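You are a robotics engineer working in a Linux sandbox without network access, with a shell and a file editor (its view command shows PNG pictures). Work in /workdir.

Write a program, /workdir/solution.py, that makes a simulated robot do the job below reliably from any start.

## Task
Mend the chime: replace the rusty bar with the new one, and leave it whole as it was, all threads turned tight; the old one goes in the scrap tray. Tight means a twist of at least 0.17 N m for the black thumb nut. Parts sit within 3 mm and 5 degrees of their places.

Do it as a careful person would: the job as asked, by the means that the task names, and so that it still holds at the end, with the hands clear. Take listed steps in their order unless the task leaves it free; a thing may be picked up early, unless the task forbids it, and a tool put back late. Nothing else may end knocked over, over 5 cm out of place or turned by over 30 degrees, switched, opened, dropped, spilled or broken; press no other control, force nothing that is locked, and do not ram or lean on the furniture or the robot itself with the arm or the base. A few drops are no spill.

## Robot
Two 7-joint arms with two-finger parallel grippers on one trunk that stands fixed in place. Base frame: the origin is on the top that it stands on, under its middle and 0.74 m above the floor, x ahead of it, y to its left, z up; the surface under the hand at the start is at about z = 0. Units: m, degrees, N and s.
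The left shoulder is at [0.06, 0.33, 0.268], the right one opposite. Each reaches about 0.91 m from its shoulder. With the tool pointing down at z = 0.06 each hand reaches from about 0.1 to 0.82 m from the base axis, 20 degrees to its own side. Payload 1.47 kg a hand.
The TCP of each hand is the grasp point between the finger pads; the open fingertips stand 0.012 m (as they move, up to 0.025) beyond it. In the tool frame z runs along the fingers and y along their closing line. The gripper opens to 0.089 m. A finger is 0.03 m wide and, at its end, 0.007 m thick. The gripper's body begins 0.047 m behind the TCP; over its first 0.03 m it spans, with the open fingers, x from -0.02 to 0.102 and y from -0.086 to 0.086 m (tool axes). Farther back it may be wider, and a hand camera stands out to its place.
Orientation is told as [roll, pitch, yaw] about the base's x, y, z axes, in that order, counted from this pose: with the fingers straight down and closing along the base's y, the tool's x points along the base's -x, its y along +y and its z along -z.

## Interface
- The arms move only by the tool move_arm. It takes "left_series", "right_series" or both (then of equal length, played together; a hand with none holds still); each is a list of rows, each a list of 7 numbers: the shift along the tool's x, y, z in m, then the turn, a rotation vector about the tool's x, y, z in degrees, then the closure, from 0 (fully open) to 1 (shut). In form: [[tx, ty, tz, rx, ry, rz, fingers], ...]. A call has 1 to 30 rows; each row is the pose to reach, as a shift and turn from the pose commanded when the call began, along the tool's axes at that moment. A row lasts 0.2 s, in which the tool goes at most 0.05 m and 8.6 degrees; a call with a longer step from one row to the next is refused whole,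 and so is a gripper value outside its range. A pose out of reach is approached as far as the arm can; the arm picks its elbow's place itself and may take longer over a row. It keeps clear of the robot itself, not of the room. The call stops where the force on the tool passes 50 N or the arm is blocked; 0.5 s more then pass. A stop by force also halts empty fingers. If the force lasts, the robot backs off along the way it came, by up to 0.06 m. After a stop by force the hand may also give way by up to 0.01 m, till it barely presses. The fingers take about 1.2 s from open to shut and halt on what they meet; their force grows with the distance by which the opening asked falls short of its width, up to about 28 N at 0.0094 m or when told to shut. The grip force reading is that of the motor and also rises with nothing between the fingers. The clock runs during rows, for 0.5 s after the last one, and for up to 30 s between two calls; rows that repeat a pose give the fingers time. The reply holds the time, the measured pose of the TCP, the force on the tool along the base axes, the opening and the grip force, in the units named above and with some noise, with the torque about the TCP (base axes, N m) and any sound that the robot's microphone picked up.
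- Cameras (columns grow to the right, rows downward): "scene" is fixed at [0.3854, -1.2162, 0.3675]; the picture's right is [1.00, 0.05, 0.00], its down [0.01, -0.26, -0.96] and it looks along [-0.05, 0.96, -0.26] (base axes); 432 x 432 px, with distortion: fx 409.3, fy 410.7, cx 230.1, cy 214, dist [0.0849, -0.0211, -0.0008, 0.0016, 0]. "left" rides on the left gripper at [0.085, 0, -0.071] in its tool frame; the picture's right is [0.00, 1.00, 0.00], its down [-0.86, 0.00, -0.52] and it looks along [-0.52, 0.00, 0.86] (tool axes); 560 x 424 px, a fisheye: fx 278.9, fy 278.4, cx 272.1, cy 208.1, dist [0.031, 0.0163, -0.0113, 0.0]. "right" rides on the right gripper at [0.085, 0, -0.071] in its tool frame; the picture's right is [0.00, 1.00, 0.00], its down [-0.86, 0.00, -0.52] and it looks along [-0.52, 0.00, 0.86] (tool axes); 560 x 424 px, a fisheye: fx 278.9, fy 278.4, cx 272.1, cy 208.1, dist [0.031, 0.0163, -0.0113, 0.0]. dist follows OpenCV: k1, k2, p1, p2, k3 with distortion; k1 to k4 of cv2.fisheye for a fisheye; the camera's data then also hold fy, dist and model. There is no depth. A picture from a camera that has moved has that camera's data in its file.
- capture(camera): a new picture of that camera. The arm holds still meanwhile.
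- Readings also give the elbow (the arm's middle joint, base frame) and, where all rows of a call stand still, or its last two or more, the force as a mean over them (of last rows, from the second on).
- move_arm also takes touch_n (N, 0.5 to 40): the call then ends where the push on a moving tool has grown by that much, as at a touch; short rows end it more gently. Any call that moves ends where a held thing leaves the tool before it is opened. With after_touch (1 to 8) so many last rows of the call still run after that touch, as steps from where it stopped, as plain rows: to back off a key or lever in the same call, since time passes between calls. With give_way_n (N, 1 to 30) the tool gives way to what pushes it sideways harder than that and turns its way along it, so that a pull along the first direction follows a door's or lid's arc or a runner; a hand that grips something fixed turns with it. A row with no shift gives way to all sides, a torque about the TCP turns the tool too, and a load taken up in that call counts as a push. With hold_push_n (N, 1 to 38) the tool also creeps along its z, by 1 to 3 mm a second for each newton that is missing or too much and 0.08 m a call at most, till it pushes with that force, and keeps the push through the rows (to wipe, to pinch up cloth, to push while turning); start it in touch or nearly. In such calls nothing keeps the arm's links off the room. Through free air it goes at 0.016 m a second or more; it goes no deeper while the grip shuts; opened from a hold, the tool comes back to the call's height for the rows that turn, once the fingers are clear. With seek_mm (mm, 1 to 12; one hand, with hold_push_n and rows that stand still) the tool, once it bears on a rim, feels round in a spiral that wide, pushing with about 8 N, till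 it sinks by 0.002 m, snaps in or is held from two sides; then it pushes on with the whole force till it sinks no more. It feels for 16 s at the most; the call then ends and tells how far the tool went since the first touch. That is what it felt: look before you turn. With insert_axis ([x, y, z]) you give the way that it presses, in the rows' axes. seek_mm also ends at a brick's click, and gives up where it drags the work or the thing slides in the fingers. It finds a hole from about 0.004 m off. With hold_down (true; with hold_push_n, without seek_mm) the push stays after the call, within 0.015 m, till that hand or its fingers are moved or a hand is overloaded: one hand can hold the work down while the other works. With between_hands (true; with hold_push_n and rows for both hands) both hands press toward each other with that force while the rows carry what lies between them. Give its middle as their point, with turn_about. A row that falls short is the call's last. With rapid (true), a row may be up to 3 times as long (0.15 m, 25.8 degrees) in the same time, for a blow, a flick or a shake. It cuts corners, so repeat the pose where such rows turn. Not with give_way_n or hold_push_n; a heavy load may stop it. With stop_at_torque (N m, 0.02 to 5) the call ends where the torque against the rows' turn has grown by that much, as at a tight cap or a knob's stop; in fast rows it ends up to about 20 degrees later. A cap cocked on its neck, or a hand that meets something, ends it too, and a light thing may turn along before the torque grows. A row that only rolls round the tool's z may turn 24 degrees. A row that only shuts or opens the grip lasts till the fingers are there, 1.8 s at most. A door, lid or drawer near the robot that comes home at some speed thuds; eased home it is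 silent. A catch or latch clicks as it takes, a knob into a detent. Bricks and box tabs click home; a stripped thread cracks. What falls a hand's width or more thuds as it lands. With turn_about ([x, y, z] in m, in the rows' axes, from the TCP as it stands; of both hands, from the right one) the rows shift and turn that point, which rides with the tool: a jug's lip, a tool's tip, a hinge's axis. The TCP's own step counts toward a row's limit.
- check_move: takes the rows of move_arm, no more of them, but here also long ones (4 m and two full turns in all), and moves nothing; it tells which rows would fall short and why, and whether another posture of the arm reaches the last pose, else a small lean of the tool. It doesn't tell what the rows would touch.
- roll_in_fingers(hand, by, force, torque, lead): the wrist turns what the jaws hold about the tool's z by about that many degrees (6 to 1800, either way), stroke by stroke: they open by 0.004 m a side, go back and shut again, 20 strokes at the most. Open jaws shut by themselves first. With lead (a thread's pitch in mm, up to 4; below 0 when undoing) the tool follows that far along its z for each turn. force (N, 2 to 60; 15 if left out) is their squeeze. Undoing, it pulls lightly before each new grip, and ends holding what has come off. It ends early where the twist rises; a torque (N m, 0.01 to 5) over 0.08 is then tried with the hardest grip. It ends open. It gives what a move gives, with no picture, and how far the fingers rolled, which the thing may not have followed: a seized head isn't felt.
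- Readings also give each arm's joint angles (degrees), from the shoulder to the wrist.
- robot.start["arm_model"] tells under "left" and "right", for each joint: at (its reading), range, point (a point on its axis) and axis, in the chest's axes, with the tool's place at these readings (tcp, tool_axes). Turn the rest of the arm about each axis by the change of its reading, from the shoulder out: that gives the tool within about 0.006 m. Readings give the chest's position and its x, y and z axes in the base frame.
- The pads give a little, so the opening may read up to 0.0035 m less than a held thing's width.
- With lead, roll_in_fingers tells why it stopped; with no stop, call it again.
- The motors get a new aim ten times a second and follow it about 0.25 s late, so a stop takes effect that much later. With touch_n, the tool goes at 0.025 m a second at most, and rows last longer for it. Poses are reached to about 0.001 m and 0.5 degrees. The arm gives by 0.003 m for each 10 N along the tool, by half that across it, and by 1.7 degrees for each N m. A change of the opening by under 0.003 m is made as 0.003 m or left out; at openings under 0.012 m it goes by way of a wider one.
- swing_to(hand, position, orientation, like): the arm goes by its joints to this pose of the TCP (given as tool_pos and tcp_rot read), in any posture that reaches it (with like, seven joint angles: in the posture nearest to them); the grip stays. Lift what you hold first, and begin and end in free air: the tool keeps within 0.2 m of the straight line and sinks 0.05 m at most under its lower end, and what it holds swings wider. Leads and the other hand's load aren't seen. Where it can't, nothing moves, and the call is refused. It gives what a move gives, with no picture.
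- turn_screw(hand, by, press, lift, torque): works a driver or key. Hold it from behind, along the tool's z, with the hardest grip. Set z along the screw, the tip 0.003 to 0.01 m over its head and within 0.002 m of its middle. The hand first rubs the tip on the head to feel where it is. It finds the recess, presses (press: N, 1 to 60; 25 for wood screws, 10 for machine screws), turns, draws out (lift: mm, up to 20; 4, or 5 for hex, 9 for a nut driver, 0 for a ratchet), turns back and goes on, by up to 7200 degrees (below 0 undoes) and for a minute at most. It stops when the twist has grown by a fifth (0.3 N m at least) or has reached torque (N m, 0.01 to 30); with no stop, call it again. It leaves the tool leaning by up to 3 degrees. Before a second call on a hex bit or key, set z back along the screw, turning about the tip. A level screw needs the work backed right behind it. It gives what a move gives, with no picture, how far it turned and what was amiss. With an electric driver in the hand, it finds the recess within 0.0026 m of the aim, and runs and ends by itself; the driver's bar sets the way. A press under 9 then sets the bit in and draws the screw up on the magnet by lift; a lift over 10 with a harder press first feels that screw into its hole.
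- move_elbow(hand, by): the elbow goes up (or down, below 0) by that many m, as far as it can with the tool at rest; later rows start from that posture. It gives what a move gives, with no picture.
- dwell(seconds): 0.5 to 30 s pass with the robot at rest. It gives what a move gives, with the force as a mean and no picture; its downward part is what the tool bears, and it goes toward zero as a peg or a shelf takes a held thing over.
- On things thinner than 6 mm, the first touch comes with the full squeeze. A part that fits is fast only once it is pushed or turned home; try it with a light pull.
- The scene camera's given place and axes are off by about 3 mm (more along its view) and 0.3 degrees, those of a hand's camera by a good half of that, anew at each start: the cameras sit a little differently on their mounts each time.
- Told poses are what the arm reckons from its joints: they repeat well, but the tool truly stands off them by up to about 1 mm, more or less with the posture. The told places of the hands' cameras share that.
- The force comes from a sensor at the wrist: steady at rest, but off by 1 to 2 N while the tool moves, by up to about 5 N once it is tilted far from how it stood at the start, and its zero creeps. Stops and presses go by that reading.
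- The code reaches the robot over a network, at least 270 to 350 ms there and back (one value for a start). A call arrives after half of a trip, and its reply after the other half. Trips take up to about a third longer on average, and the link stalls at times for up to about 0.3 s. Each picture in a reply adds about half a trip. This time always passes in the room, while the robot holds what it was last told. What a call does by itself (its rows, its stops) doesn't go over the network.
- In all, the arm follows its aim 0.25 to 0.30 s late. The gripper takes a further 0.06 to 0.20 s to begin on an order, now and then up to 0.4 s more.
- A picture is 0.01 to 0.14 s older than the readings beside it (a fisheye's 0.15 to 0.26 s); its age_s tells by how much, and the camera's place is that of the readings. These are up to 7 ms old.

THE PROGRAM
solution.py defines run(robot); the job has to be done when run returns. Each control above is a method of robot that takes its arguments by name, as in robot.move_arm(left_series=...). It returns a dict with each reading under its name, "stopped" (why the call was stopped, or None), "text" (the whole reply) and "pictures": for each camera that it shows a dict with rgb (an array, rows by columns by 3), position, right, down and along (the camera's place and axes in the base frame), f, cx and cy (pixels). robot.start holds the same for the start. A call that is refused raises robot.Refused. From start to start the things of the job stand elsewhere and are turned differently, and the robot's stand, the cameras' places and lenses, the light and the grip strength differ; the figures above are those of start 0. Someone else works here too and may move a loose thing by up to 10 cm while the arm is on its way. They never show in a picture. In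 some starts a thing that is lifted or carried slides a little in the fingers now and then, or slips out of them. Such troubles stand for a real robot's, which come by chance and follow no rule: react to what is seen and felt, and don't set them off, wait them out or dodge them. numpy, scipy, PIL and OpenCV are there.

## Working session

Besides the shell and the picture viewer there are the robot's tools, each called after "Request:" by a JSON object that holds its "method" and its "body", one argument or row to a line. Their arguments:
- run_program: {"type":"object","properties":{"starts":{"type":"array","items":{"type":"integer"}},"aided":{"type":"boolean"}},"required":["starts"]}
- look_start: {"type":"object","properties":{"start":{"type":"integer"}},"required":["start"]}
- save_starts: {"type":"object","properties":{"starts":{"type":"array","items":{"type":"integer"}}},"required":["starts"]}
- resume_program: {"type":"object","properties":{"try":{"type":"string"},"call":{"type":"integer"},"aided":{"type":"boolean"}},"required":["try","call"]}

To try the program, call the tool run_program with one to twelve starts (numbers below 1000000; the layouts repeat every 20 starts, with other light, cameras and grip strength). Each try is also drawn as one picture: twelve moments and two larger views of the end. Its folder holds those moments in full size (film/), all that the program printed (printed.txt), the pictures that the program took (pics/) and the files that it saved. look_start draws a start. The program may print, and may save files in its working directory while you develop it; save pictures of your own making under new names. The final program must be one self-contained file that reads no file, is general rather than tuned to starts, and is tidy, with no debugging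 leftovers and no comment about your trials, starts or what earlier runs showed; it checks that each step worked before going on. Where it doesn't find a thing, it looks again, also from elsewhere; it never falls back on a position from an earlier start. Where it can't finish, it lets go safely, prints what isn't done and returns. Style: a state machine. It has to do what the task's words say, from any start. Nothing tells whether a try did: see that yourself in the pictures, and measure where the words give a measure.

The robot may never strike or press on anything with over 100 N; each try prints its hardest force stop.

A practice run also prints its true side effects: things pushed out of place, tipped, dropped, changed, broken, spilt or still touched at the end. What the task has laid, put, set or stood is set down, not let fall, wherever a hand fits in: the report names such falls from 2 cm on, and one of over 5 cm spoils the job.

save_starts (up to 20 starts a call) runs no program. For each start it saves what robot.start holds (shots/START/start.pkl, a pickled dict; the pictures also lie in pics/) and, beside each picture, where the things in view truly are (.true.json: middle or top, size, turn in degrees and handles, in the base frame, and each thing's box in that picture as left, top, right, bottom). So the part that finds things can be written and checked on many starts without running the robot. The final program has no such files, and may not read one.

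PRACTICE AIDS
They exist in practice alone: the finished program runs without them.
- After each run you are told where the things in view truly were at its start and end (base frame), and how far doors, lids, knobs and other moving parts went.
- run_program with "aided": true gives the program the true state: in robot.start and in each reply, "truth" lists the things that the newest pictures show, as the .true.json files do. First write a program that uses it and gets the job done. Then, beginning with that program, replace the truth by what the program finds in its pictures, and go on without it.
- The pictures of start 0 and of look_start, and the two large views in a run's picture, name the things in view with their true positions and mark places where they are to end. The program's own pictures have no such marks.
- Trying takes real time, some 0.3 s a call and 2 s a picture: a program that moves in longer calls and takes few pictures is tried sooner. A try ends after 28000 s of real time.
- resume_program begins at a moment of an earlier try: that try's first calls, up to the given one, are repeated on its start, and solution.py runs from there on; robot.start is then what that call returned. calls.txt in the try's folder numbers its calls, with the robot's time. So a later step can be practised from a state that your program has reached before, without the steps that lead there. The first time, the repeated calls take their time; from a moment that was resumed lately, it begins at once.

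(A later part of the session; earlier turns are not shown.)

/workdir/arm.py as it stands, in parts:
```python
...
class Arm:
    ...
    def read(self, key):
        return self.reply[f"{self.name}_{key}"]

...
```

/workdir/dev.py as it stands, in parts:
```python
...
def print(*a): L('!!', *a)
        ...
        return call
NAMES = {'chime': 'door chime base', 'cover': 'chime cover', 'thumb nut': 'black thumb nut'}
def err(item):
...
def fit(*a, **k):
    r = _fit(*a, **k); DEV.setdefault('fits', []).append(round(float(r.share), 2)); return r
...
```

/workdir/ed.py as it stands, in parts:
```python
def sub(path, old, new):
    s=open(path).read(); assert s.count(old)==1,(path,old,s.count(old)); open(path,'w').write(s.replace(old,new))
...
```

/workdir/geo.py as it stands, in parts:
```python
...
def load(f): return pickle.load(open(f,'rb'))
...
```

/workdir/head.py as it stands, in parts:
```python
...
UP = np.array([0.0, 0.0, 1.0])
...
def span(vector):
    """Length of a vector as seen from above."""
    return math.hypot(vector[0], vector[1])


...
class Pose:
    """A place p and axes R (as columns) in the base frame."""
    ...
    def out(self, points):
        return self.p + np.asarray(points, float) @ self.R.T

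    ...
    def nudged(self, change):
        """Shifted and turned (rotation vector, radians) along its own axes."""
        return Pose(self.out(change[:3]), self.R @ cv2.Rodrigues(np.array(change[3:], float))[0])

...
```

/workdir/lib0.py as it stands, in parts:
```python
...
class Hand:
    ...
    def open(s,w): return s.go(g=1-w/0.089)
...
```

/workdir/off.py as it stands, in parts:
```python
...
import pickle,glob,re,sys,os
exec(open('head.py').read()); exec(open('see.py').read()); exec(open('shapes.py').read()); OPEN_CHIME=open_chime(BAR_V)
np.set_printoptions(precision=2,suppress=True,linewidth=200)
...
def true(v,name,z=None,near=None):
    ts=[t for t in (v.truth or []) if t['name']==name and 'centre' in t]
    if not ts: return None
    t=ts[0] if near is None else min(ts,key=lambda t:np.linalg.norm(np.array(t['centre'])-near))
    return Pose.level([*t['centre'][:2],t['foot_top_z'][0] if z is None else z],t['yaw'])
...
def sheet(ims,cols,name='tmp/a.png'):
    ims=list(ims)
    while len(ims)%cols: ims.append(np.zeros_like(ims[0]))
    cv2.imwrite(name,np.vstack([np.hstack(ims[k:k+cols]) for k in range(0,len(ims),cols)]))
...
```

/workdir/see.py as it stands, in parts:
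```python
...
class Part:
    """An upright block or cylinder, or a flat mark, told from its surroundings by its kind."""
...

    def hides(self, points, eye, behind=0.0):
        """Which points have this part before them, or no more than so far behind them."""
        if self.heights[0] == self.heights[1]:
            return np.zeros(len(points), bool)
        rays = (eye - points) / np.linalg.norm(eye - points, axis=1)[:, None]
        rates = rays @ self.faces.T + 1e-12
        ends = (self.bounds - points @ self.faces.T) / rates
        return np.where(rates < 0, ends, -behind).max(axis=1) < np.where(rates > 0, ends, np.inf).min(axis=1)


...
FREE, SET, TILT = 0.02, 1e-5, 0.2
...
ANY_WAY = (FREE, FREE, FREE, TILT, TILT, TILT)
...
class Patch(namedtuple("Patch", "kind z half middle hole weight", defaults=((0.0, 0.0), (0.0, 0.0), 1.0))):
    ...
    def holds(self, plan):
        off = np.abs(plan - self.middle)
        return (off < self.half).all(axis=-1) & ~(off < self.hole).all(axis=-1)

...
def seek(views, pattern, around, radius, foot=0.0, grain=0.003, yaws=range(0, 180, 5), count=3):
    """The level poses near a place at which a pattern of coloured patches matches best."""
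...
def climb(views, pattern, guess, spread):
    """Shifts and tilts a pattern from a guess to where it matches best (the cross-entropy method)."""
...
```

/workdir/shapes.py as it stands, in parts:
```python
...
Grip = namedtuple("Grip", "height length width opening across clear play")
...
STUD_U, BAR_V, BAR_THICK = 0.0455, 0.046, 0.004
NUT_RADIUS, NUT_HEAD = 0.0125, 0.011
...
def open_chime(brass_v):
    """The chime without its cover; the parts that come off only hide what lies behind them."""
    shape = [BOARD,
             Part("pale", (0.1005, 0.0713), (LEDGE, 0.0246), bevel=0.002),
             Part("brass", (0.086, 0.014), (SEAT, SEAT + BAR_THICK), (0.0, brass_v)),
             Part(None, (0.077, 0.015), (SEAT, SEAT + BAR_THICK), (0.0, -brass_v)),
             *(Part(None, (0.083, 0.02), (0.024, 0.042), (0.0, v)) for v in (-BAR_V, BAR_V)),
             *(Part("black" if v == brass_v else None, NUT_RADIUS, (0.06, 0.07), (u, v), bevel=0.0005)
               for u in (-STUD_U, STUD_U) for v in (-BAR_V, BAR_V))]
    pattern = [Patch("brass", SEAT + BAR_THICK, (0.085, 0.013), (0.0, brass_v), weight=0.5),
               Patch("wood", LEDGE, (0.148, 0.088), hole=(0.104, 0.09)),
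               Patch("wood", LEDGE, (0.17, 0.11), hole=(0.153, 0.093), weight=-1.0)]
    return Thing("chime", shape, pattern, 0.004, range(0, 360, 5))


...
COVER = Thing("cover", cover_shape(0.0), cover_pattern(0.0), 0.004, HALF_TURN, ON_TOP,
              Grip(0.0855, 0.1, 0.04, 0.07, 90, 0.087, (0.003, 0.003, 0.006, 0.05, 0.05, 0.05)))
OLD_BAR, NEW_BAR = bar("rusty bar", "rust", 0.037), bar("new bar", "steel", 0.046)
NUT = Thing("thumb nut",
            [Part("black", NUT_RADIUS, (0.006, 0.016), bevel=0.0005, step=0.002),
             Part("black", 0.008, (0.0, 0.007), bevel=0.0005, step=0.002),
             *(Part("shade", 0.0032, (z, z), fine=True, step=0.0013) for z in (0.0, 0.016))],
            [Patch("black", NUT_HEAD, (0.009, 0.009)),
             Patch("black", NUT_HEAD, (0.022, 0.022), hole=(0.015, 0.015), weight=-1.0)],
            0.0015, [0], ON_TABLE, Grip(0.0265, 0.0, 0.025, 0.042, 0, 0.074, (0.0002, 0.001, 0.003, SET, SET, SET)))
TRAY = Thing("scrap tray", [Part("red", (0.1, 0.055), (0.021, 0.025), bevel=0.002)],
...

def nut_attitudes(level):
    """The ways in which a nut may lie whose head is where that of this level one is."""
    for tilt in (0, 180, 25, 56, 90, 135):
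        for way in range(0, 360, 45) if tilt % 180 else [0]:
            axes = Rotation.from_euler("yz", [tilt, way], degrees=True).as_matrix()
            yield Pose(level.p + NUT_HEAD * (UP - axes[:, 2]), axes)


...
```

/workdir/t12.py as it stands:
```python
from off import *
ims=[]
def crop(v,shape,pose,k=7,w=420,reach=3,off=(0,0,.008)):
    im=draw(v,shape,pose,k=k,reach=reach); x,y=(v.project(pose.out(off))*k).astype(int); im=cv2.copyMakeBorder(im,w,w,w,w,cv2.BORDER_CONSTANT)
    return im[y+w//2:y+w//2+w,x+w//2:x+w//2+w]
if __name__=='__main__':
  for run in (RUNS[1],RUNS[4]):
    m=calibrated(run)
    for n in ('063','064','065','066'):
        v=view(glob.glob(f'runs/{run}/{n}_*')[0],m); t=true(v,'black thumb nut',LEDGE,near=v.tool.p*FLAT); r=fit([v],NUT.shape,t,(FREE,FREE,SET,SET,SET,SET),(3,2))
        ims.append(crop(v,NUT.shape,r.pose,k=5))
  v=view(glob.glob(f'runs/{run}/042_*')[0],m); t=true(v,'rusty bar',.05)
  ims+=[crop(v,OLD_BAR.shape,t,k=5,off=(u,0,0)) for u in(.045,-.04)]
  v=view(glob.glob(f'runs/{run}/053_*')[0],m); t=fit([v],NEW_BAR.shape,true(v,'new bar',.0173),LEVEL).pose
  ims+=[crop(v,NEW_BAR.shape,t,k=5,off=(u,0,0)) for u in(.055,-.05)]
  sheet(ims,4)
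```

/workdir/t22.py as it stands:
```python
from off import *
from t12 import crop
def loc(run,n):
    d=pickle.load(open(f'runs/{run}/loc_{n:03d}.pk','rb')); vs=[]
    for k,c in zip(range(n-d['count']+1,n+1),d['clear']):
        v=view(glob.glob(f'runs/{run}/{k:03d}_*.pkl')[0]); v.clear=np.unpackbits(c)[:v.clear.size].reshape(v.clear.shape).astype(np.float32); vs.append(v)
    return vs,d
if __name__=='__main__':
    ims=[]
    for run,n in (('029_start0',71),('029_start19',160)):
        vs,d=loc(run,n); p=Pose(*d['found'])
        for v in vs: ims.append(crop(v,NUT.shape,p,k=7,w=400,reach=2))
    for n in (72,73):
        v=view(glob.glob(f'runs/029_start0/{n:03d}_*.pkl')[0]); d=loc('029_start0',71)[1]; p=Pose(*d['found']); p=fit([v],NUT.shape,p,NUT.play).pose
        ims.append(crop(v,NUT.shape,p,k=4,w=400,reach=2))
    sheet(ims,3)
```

```bash
cd /workdir && python3 rep.py 029 14 16 9 10 11 8 2>&1 | cut -c1-170 | head -120; for s in 0 5; do grep -E '^  [.*] [0-9]+ l ' runs/027_start$s/log.txt | sed -E 's/.*J \[([^]]*)\].*/\1/' | awk -F, 'NR%8==0{printf "%s ",$3}'; echo; done
```

```text
--- 029_start10
  !! lay_nut_aside: the thumb nut slipped 
  !! recover_nut: the left arm fell short: out of reach
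  !! recover_nut: the left arm fell short: out of reach (...)
 #31 nut 153 0.85 [56 -15 25] yaw 38 tilt 1 err [-0 -0 -0] yaw -38 T 0
 #34 nut None
  !! recover_nut: the thumb nut is not to be seen
 #37 nut 144 0.80 [56 -15 25] yaw 44 tilt 2 err [-0 -0 -0] yaw -31 T 0 (...)
 #40 nut None (...)
  !! recover_nut: the thumb nut is not to be seen (...)
 #43 nut 156 0.87 [56 -15 24] yaw 48 tilt 1 err [-0 -0 -1] yaw -27 T 0
 #55 nut 147 0.82 [56 -15 24] yaw 35 tilt 1 err [-1 -0 -1] yaw -40 T 0 (...)
  !! Not done: recover_nut and all that follows.
  last == recover_nut call 359
--- 029_start11
  !! lay_cover_aside: the cover slipped 
 #26 cover 1028 0.93 [37 -2 36] yaw 178 tilt 10 axis -3 err [0 -0 0] yaw 0 T 10 (1st: tilt 9 err [0 -1 0])
  !! lay_cover_aside: the cover slipped 
 #36 cover 1060 0.93 [123 -60 39] yaw -179 tilt 16 axis -60 err [0 -0 0] yaw 0 T 17 (1st: tilt 16 err [0 -1 0])
  !! lay_nut_aside: the thumb nut slipped 
 #49 nut None
  !! recover_nut: the thumb nut is not to be seen
 #52 nut None (...)
  !! recover_nut: the thumb nut is not to be seen (...)
  !! Not done: recover_nut and all that follows.
  last == recover_nut call 265
--- 029_start14
  !! lay_nut_aside: the thumb nut slipped 
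 #33 nut 166 0.93 [45 -45 59] yaw 33 tilt 1 err [0 -0 0] yaw 3 T 0 (1st: tilt 1 err [0 0 -0])
  !! lay_nut_aside: the thumb nut is stuck
  !! lay_nut_aside: the thumb nut slipped 
 #48 nut 163 0.91 [64 -48 54] yaw 37 tilt 1 err [0 0 -0] yaw 12 T 0 (1st: tilt 1 err [0 0 -0])
  !! scrap_old_bar: the rusty bar slipped 
 #81 old 225 0.82 [222 -30 9] yaw 177 tilt 7 axis 4 err [-0 -0 -1] yaw -0 T 7 (1st: tilt 14 err [-0 -0 -1])
  !! scrap_old_bar: something keeps the fingers from the rusty bar
 #89 old 227 0.82 [222 -30 8] yaw 177 tilt 7 axis 0 err [-0 -0 -1] yaw -0 T 7 (1st: tilt 7 err [-0 -0 -0])
  !! scrap_old_bar: the rusty bar slipped 
 #100 old 241 0.87 [475 -24 6] yaw 179 tilt 10 axis -91 err [0 -0 2] yaw -0 T 0 (1st: tilt 6 err [0 -0 -0])
  !! seat_new_bar: the new bar slipped 
 #111 new 239 0.87 [230 -30 2] yaw 179 tilt 8 axis -91 err [0 -1 2] yaw 0 T 0 (1st: tilt 1 err [-0 -1 0])
  !! seat_new_bar: something keeps the fingers from the new bar
 #118 new 250 0.91 [229 -30 1] yaw 179 tilt 8 axis -90 err [-0 -0 1] yaw 0 T 0 (1st: tilt 6 err [-0 -0 1])
  !! seat_new_bar: something keeps the fingers from the new bar (...)
 #125 new 237 0.86 [229 -30 2] yaw 179 tilt 8 axis -90 err [-0 -0 2] yaw 0 T 0 (1st: tilt 6 err [-0 -1 1])
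  !! seat_new_bar: the fingers missed the new bar
 #133 new 235 0.85 [228 -21 2] yaw -173 tilt 8 axis -85 err [-0 -0 2] yaw -0 T 0 (1st: tilt 1 err [0 -1 0])
  !! seat_new_bar: the fingers missed the new bar (...)
 #141 new 233 0.84 [228 -12 2] yaw -178 tilt 8 axis -90 err [0 -0 2] yaw 0 T 0 (1st: tilt 1 err [0 -1 0])
 #149 new 234 0.85 [227 -6 2] yaw -172 tilt 8 axis -83 err [-0 -0 1] yaw -0 T 0 (1st: tilt 2 err [0 -0 0])
 #156 new 242 0.88 [227 -5 1] yaw -172 tilt 8 axis -83 err [-0 -0 1] yaw -0 T 0 (1st: tilt 4 err [0 -0 1])
 #163 new 242 0.88 [227 -6 1] yaw -172 tilt 8 axis -83 err [-0 -0 1] yaw -0 T 0 (1st: tilt 3 err [0 -0 2])
 #170 new 235 0.85 [228 -6 1] yaw -172 tilt 8 axis -84 err [-0 -0 1] yaw -0 T 0 (1st: tilt 0 err [0 -0 0])
 #178 new 247 0.89 [229 -3 1] yaw -175 tilt 8 axis -87 err [-0 -0 1] yaw -0 T 0 (1st: tilt 1 err [-0 -1 0])
 #185 new 237 0.86 [229 -3 2] yaw -175 tilt 8 axis -87 err [-0 -0 2] yaw -0 T 0 (1st: tilt 4 err [-0 -1 1])
 #193 new 240 0.87 [228 1 1] yaw -171 tilt 8 axis -82 err [-0 -0 1] yaw 0 T 0 (1st: tilt 2 err [0 -1 1])
  !! seat_new_bar: the new bar is no longer where it was
 #203 new 238 0.86 [228 1 1] yaw -171 tilt 8 axis -82 err [0 -0 1] yaw 0 T 0 (1st: tilt 3 err [-0 -1 1]) (...)
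 #225 new 238 0.86 [231 1 2] yaw -176 tilt 8 axis -88 err [-0 -0 2] yaw 0 T 0 (1st: tilt 6 err [-0 -1 1])
  !! Not done: seat_new_bar and all that follows.
  last == seat_new_bar call 817
--- 029_start16
  !! lay_nut_aside: the thumb nut slipped 
 #33 nut 166 0.95 [45 -45 59] yaw 34 tilt 0 err [-0 -0 0] yaw -65 T 0 (1st: tilt 4 err [-0 -0 0])
  !! lay_nut_aside: the thumb nut slipped 
 #52 nut 158 0.94 [44 -45 59] yaw 25 tilt 2 err [-0 -0 0] yaw -44 T 0 (1st: tilt 3 err [-0 -0 -0])
  !! lay_nut_aside: the thumb nut slipped 
 #62 nut 172 0.96 [43 -46 58] yaw 38 tilt 0 err [-1 -0 -0] yaw -36 T 0 (1st: tilt 4 err [-1 -1 -0])
  !! scrap_old_bar: the rusty bar slipped 
 #87 old 264 0.96 [9 -45 60] yaw 179 tilt 0 err [-0 -0 -0] yaw -0 T 0 (1st: tilt 1 err [-0 -0 -0])
  !! scrap_old_bar: the rusty bar slipped 
 #99 old 237 0.86 [469 -22 5] yaw -179 tilt 9 axis -91 err [-1 -1 2] yaw -0 T 0 (1st: tilt 5 err [-1 -1 -0])
  !! The chime is mended.
  last == start_nut call 403
--- 029_start8
  !! lay_nut_aside: the thumb nut slipped 
 #33 nut 165 0.94 [45 -45 59] yaw 37 tilt 1 err [0 -0 0] yaw -52 T 0 (1st: tilt 0 err [0 -0 -0])
  !! lay_nut_aside: the thumb nut slipped 
 #51 nut 172 0.96 [-46 -45 59] yaw 44 tilt 1 err [-0 -0 0] yaw -46 T 0 (1st: tilt 2 err [-0 -0 -0])
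  !! lay_nut_aside: the thumb nut slipped 
  !! recover_nut: the left arm fell short: out of reach
  !! recover_nut: the left arm fell short: out of reach (...)
  !! Not done: recover_nut and all that follows.
  last == recover_nut call 228
--- 029_start9
  !! lay_nut_aside: the thumb nut slipped 
 #30 nut None
  !! recover_nut: the thumb nut is not to be seen
 #33 nut None (...)
  !! recover_nut: the thumb nut is not to be seen (...)
  !! Not done: recover_nut and all that follows.
  last == recover_nut call 216
 8  7  19  12  14  10  4  21  25  23  5  5  5  25  19  17  20  -1  -1  -1  22  48  23  29  23  24  24  24 
 4  4  -1  -9  15  12  -20  5  5  6  -14  -14  -14  3  16  19  -1  11  47  23  23  24  25  22  24 
```

```bash
cd /workdir && cat > t23.py <<'E'
from t22 import *
ims=[]
vs,d=loc('029_start14',111); p=Pose(*d['found']); t=true(vs[-1],'new bar')
for v in vs: ims.append(crop(v,NEW_BAR.shape,t,k=3,w=500,reach=2,off=(0,0,0)))
vs,d=loc('029_start10',34); p=Pose(*loc('029_start10',31)[1]['found'])
for v in vs: ims.append(crop(v,NUT.shape,p,k=3,w=500,reach=2))
sheet(ims,3)
E
python3 t23.py
```

```text
(no output)
```

View /workdir/tmp/a.png

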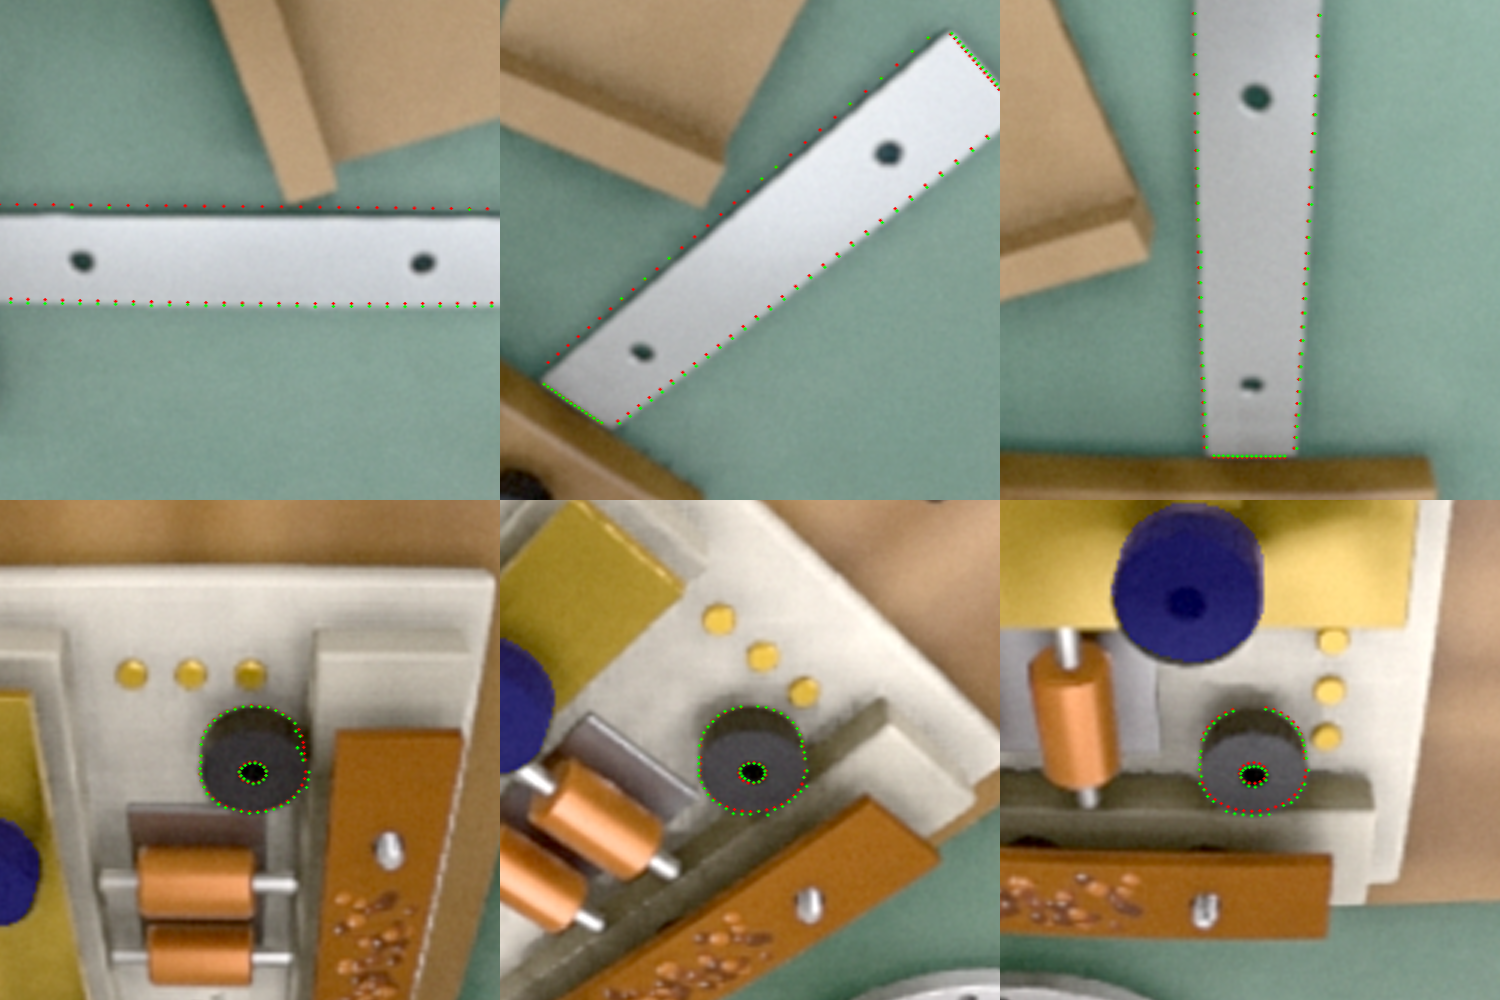

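```bash
cd /workdir && cat ed.py && mkdir -p vers/v2 && cp head.py see.py shapes.py arm.py job.py dev.py vers/v2/
cat > e1.py <<'E'
from ed import *
sub('see.py','''    def hides(self, points, eye, behind=0.0):''','''    def holds(self, points):
        return (points @ self.faces.T < self.bounds).all(axis=1)

    def hides(self, points, eye, behind=0.0):''')
sub('shapes.py','''             *(Part(None, (0.083, 0.02), (0.024, 0.042), (0.0, v)) for v in (-BAR_V, BAR_V)),
''','''             *(Part(None, (0.083, 0.02), (0.024, 0.042), (0.0, v)) for v in (-BAR_V, BAR_V)),
             Part(None, (0.025, 0.026), (0.024, 0.046)),
''')
sub('shapes.py','Part("black", 0.008, (0.0, 0.007)','Part("black", 0.0075, (0.0, 0.007)')
sub('shapes.py','Grip(0.0265, 0.0, 0.025, 0.042,','Grip(0.0265, 0.0, 0.025, 0.038,')
s=open('shapes.py').read(); s=s[:s.index('def nut_attitudes')]
s+='''def nut_attitudes(pose):
    """The ways in which a nut may lie whose head is where that of this one is."""
    yield pose
    for tilt in (0, 180, 25, 50, 90, 135):
        for way in range(0, 360, 45) if tilt % 180 else [0]:
            axes = Rotation.from_euler("yz", [tilt, way], degrees=True).as_matrix()
            yield Pose(pose.out(UP * NUT_HEAD) - NUT_HEAD * axes[:, 2], axes)


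def refit(views, thing, guess):
    """The best fit of a thing at any tilt, from a rough guess."""
    if thing is NUT:
        fits = (fit(views, NUT.shape, pose, ANY_WAY, (5, 3)) for pose in nut_attitudes(guess))
        return fit(views, NUT.shape, max(fits, key=lambda found: found.matched).pose, ANY_WAY, (3, 2))
    found = fit(views, thing.shape, guess, ANY_WAY, (12, 6, 3, 2))
    roll = math.atan2(*found.pose.R[2, 1:])
    if thing is not COVER and abs(roll) < 0.22:  # a bar's shaded side passes for a slight roll
        return found._replace(pose=found.pose.nudged([0.0, 0.0, -0.014 * abs(roll), -roll, 0.0, 0.0]))
    return found


def locate(views, thing, around, radius):
    """The best fit of a thing that lies near a place at any height and tilt, or None."""
    seeds = [seed for foot in np.arange(0.0, 0.07, 0.012)
             for seed in seek(views, thing.pattern, around, radius, foot, thing.grain, thing.yaws)]
    spread = (0.004, 0.004, 0.008, SET, SET, SET) if thing is NUT else (0.01, 0.006, 0.012, 0.3, 0.2, 0.1)
    guesses = []
    for guess, _ in sorted(seeds, key=lambda seed: -seed[1]):
        if all(np.linalg.norm(guess.p - other.p) > 0.02 for other in guesses):
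            guesses.append(guess)
    fits = [refit(views, thing, climb(views, thing.pattern, guess, spread)) for guess in guesses[:3]]
    return max((found for found in fits if found.sound), key=lambda found: found.matched, default=None)
'''
open('shapes.py','w').write(s)
E
python3 e1.py
cat > t24.py <<'E'
from t22 import *
import time
from multiprocessing import Pool
TH={t.name:t for t in (NUT,COVER,OLD_BAR,NEW_BAR)}; NAMES = {'cover': 'chime cover', 'thumb nut': 'black thumb nut'}
def err(vs,th,pose):
    ts=[t for v in vs for t in v.truth or [] if t['name']==NAMES.get(th.name,th.name) and 'centre' in t]
    if not ts: return 'no truth tilt %.0f'%pose.tilt
    c=pose.out(UP*ts[0]['size'][2]/2); t=min(ts,key=lambda t:span(np.array(t['centre'])-c))
    e=(c-t['centre'])*1000; bad=np.abs(e).max()>1.6 or abs(pose.tilt-t['tilt'])>4
    return '%s tilt %.0f/%d%s'%(np.round(e,1),pose.tilt,t['tilt'],' <<<' if bad else '')
def one(a):
    run,n=a; cv2.setNumThreads(1); vs,d=loc(run,n); th=TH[d['thing']]
    t0=time.time(); f=locate(vs,th,d['around'],0.25); t1=time.time()
    if not f: return f'{run} {n} {th.name} None'
    s=f'{run} {n} {th.name} {t1-t0:.0f}s 1st {f.share:.2f} {err(vs,th,f.pose)}'
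    if os.path.exists(f'runs/{run}/loc_{n+3:03d}.pk') and d['found']:
        vs,d=loc(run,n+3); g=refit(vs,th,f.pose); s+=f' | 2nd {g.share:.2f} {err(vs,th,g.pose)}'
    return s
if __name__=='__main__':
    jobs=[]
    for run in sorted(glob.glob('runs/02[89]_*')):
        seen=[]
        for f in sorted(glob.glob(run+'/loc_*.pk')):
            d=pickle.load(open(f,'rb'))
            if d['radius']>.1 and d['found']:
                key=d['found'][0]
                if all(np.linalg.norm(key-k)>.012 for k in seen): seen.append(key); jobs.append((run[5:],d['n']))
    for s in Pool(8).imap(one,jobs): print(s)
E
nproc; OMP_NUM_THREADS=1 timeout 550 python3 t24.py | sed 's/thumb //; s/_start/-/'
```

```text
def sub(path, old, new):
    s=open(path).read(); assert s.count(old)==1,(path,old,s.count(old)); open(path,'w').write(s.replace(old,new))
def between(path, a, b, new):
    s=open(path).read(); i=s.index(a); j=s.index(b,i) if b else len(s); open(path,'w').write(s[:i]+new+s[j:])
2
028-0 22 cover 6s 1st 0.98 [-0.8 -1.2 -0.7] tilt 0/0 | 2nd 0.98 [-0.7 -0.9 -0.6] tilt 0/0
028-0 33 cover 6s 1st 0.98 [ 0.1 -1.   0.6] tilt 11/11 | 2nd 0.98 [ 0.1 -0.9  0.6] tilt 11/11
028-1 23 cover 6s 1st 0.92 [ 1.1  0.6 -0.5] tilt 9/10 | 2nd 0.95 [ 0.9  0.2 -0.5] tilt 9/10
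028-1 33 cover 6s 1st 0.98 [1.1 0.4 0.2] tilt 5/5 | 2nd 0.95 [ 1.  0. -0.] tilt 5/5
028-14 22 cover 6s 1st 0.97 [-1.  -0.9 -0.5] tilt 0/0 | 2nd 0.96 [-0.6 -0.6 -0.5] tilt 0/0
028-19 23 cover 6s 1st 0.92 [ 0.2 -0.5  0.1] tilt 10/10 | 2nd 0.93 [ 0.  -0.5 -0.1] tilt 10/10
028-19 33 cover 6s 1st 0.96 [ 0.3 -0.6 -0.6] tilt 8/8 | 2nd 0.98 [-0.1 -0.7 -1. ] tilt 8/8
028-2 22 cover 6s 1st 0.99 [-1.   0.3 -1. ] tilt 0/0 | 2nd 0.98 [-1.2 -0.  -0.6] tilt 0/0
028-2 32 cover 6s 1st 0.95 [-0.8  0.5 -0.7] tilt 1/1 | 2nd 0.96 [-0.9  0.4 -0.3] tilt 1/1
028-3 23 cover 6s 1st 0.88 [-0.1  0.4 -0.3] tilt 22/22 | 2nd 0.94 [-0.1 -0.   0. ] tilt 22/22
028-3 33 cover 6s 1st 1.00 [ 0.3  0.2 -0.2] tilt 0/0 | 2nd 0.92 [ 0.4  0.2 -0.2] tilt 0/0
029-0 30 nut 11s 1st 0.95 [ 0.2 -0.7 -1. ] tilt 0/0 | 2nd 0.97 [ 0.2 -0.6  0.1] tilt 2/0
029-0 41 nut 10s 1st 1.00 [-0.4 -0.1 -1.5] tilt 2/0 | 2nd 0.99 [-0.3  0.2 -0.1] tilt 1/0
029-0 59 nut 11s 1st 0.87 [-0.4 -0.1 -1.8] tilt 46/47 <<< | 2nd 0.78 [ 0.2  0.  -0.2] tilt 47/47
029-0 68 nut 10s 1st 0.99 [ 0.3 -0.5 -1.8] tilt 47/48 <<< | 2nd 0.80 [ 0.5 -0.7 -0.5] tilt 48/48
029-10 31 nut 11s 1st 0.86 [-0.9 -0.1 -0.8] tilt 1/0 | 2nd 0.91 [-0.9 -0.2 -0.1] tilt 2/0
029-11 23 cover 6s 1st 0.99 [ 0.5 -1.1  0.3] tilt 10/10 | 2nd 0.93 [ 0.5 -0.9  0.1] tilt 10/10
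029-11 33 cover 6s 1st 0.93 [ 0.5 -1.1  0.5] tilt 17/16 | 2nd 0.93 [ 0.4 -0.6  0.7] tilt 17/17
029-14 30 nut 11s 1st 0.92 [ 0.9  0.1 -0.3] tilt 1/0 | 2nd 0.93 [ 0.8 -0.   0.3] tilt 1/0
029-14 45 nut 11s 1st 0.89 [ 0.7  0.6 -0.2] tilt 1/0 | 2nd 0.90 [ 0.5  0.5 -0.5] tilt 2/0
029-14 78 rusty bar 6s 1st 0.95 [-1.3 -0.5 -4.1] tilt 8/7 <<< | 2nd 0.81 [-0.2 -0.3 -1.1] tilt 7/7
029-14 97 rusty bar 6s 1st 0.97 [ 0.1 -0.6 -1.8] tilt 1/0 <<< | 2nd 0.87 [ 0.7  0.3 -0.3] tilt 0/0
029-14 130 new bar 6s 1st 0.94 [ 0.2 -1.2  0. ] tilt 0/0 | 2nd 0.85 [ 0.3 -0.3  0.1] tilt 0/0
029-14 146 new bar 6s 1st 0.99 [ 0.3 -0.7 -0.1] tilt 0/0 | 2nd 0.85 [ 0.1  0.1 -0.1] tilt 0/0
029-16 30 nut 11s 1st 0.87 [-0.7 -0.6  0.2] tilt 2/0 | 2nd 0.94 [-0.7 -0.3  0.4] tilt 0/0
029-16 84 rusty bar 6s 1st 0.90 [-0.2 -0.8 -0.9] tilt 0/0 | 2nd 0.96 [-0.5 -0.9 -0.4] tilt 0/0
029-16 96 rusty bar 6s 1st 0.94 [-1.3 -1.6 -1.6] tilt 1/0 <<< | 2nd 0.86 [-0.6 -0.8 -0.2] tilt 0/0
029-19 32 nut 10s 1st 1.00 [ 1.3  0.  -0.5] tilt 1/0 | 2nd 0.99 [ 0.8  0.4 -1.3] tilt 1/0
029-19 44 nut 10s 1st 0.99 [ 1.2  0.4 -0.7] tilt 149/149 | 2nd 0.94 [ 1.3  0.4 -0.1] tilt 151/149
029-19 53 nut 10s 1st 0.96 [ 0.7 -0.4 -1.5] tilt 177/180 | 2nd 0.89 [ 0.6 -0.4 -0.1] tilt 179/180
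029-19 62 nut 11s 1st 0.96 no truth tilt 9 | 2nd 0.92 no truth tilt 179
029-19 80 nut 10s 1st 0.98 no truth tilt 179 | 2nd 0.93 no truth tilt 179
029-19 115 nut 9s 1st 0.82 [ 0.9 -0.5 -4.9] tilt 14/180 <<< | 2nd 0.88 [ 0.1 -0.5  0.1] tilt 179/180
029-19 131 nut 9s 1st 0.96 [ 0.4 -0.5 -0.3] tilt 179/180 | 2nd 0.93 [ 0.3 -0.5  0.2] tilt 180/180
029-19 157 nut 9s 1st 0.86 [ 0.4 -0.6 -0.2] tilt 91/90 | 2nd 0.82 [ 0.2 -0.6 -0.2] tilt 91/90
029-8 30 nut 5s 1st 0.92 [ 0.5 -0.6 -0.5] tilt 1/0 | 2nd 0.94 [ 0.5 -0.4  0.4] tilt 1/0
029-8 48 nut 5s 1st 0.94 [-0.2 -0.3 -0.8] tilt 2/0 | 2nd 0.96 [-0.5 -0.4  0.3] tilt 1/0
```

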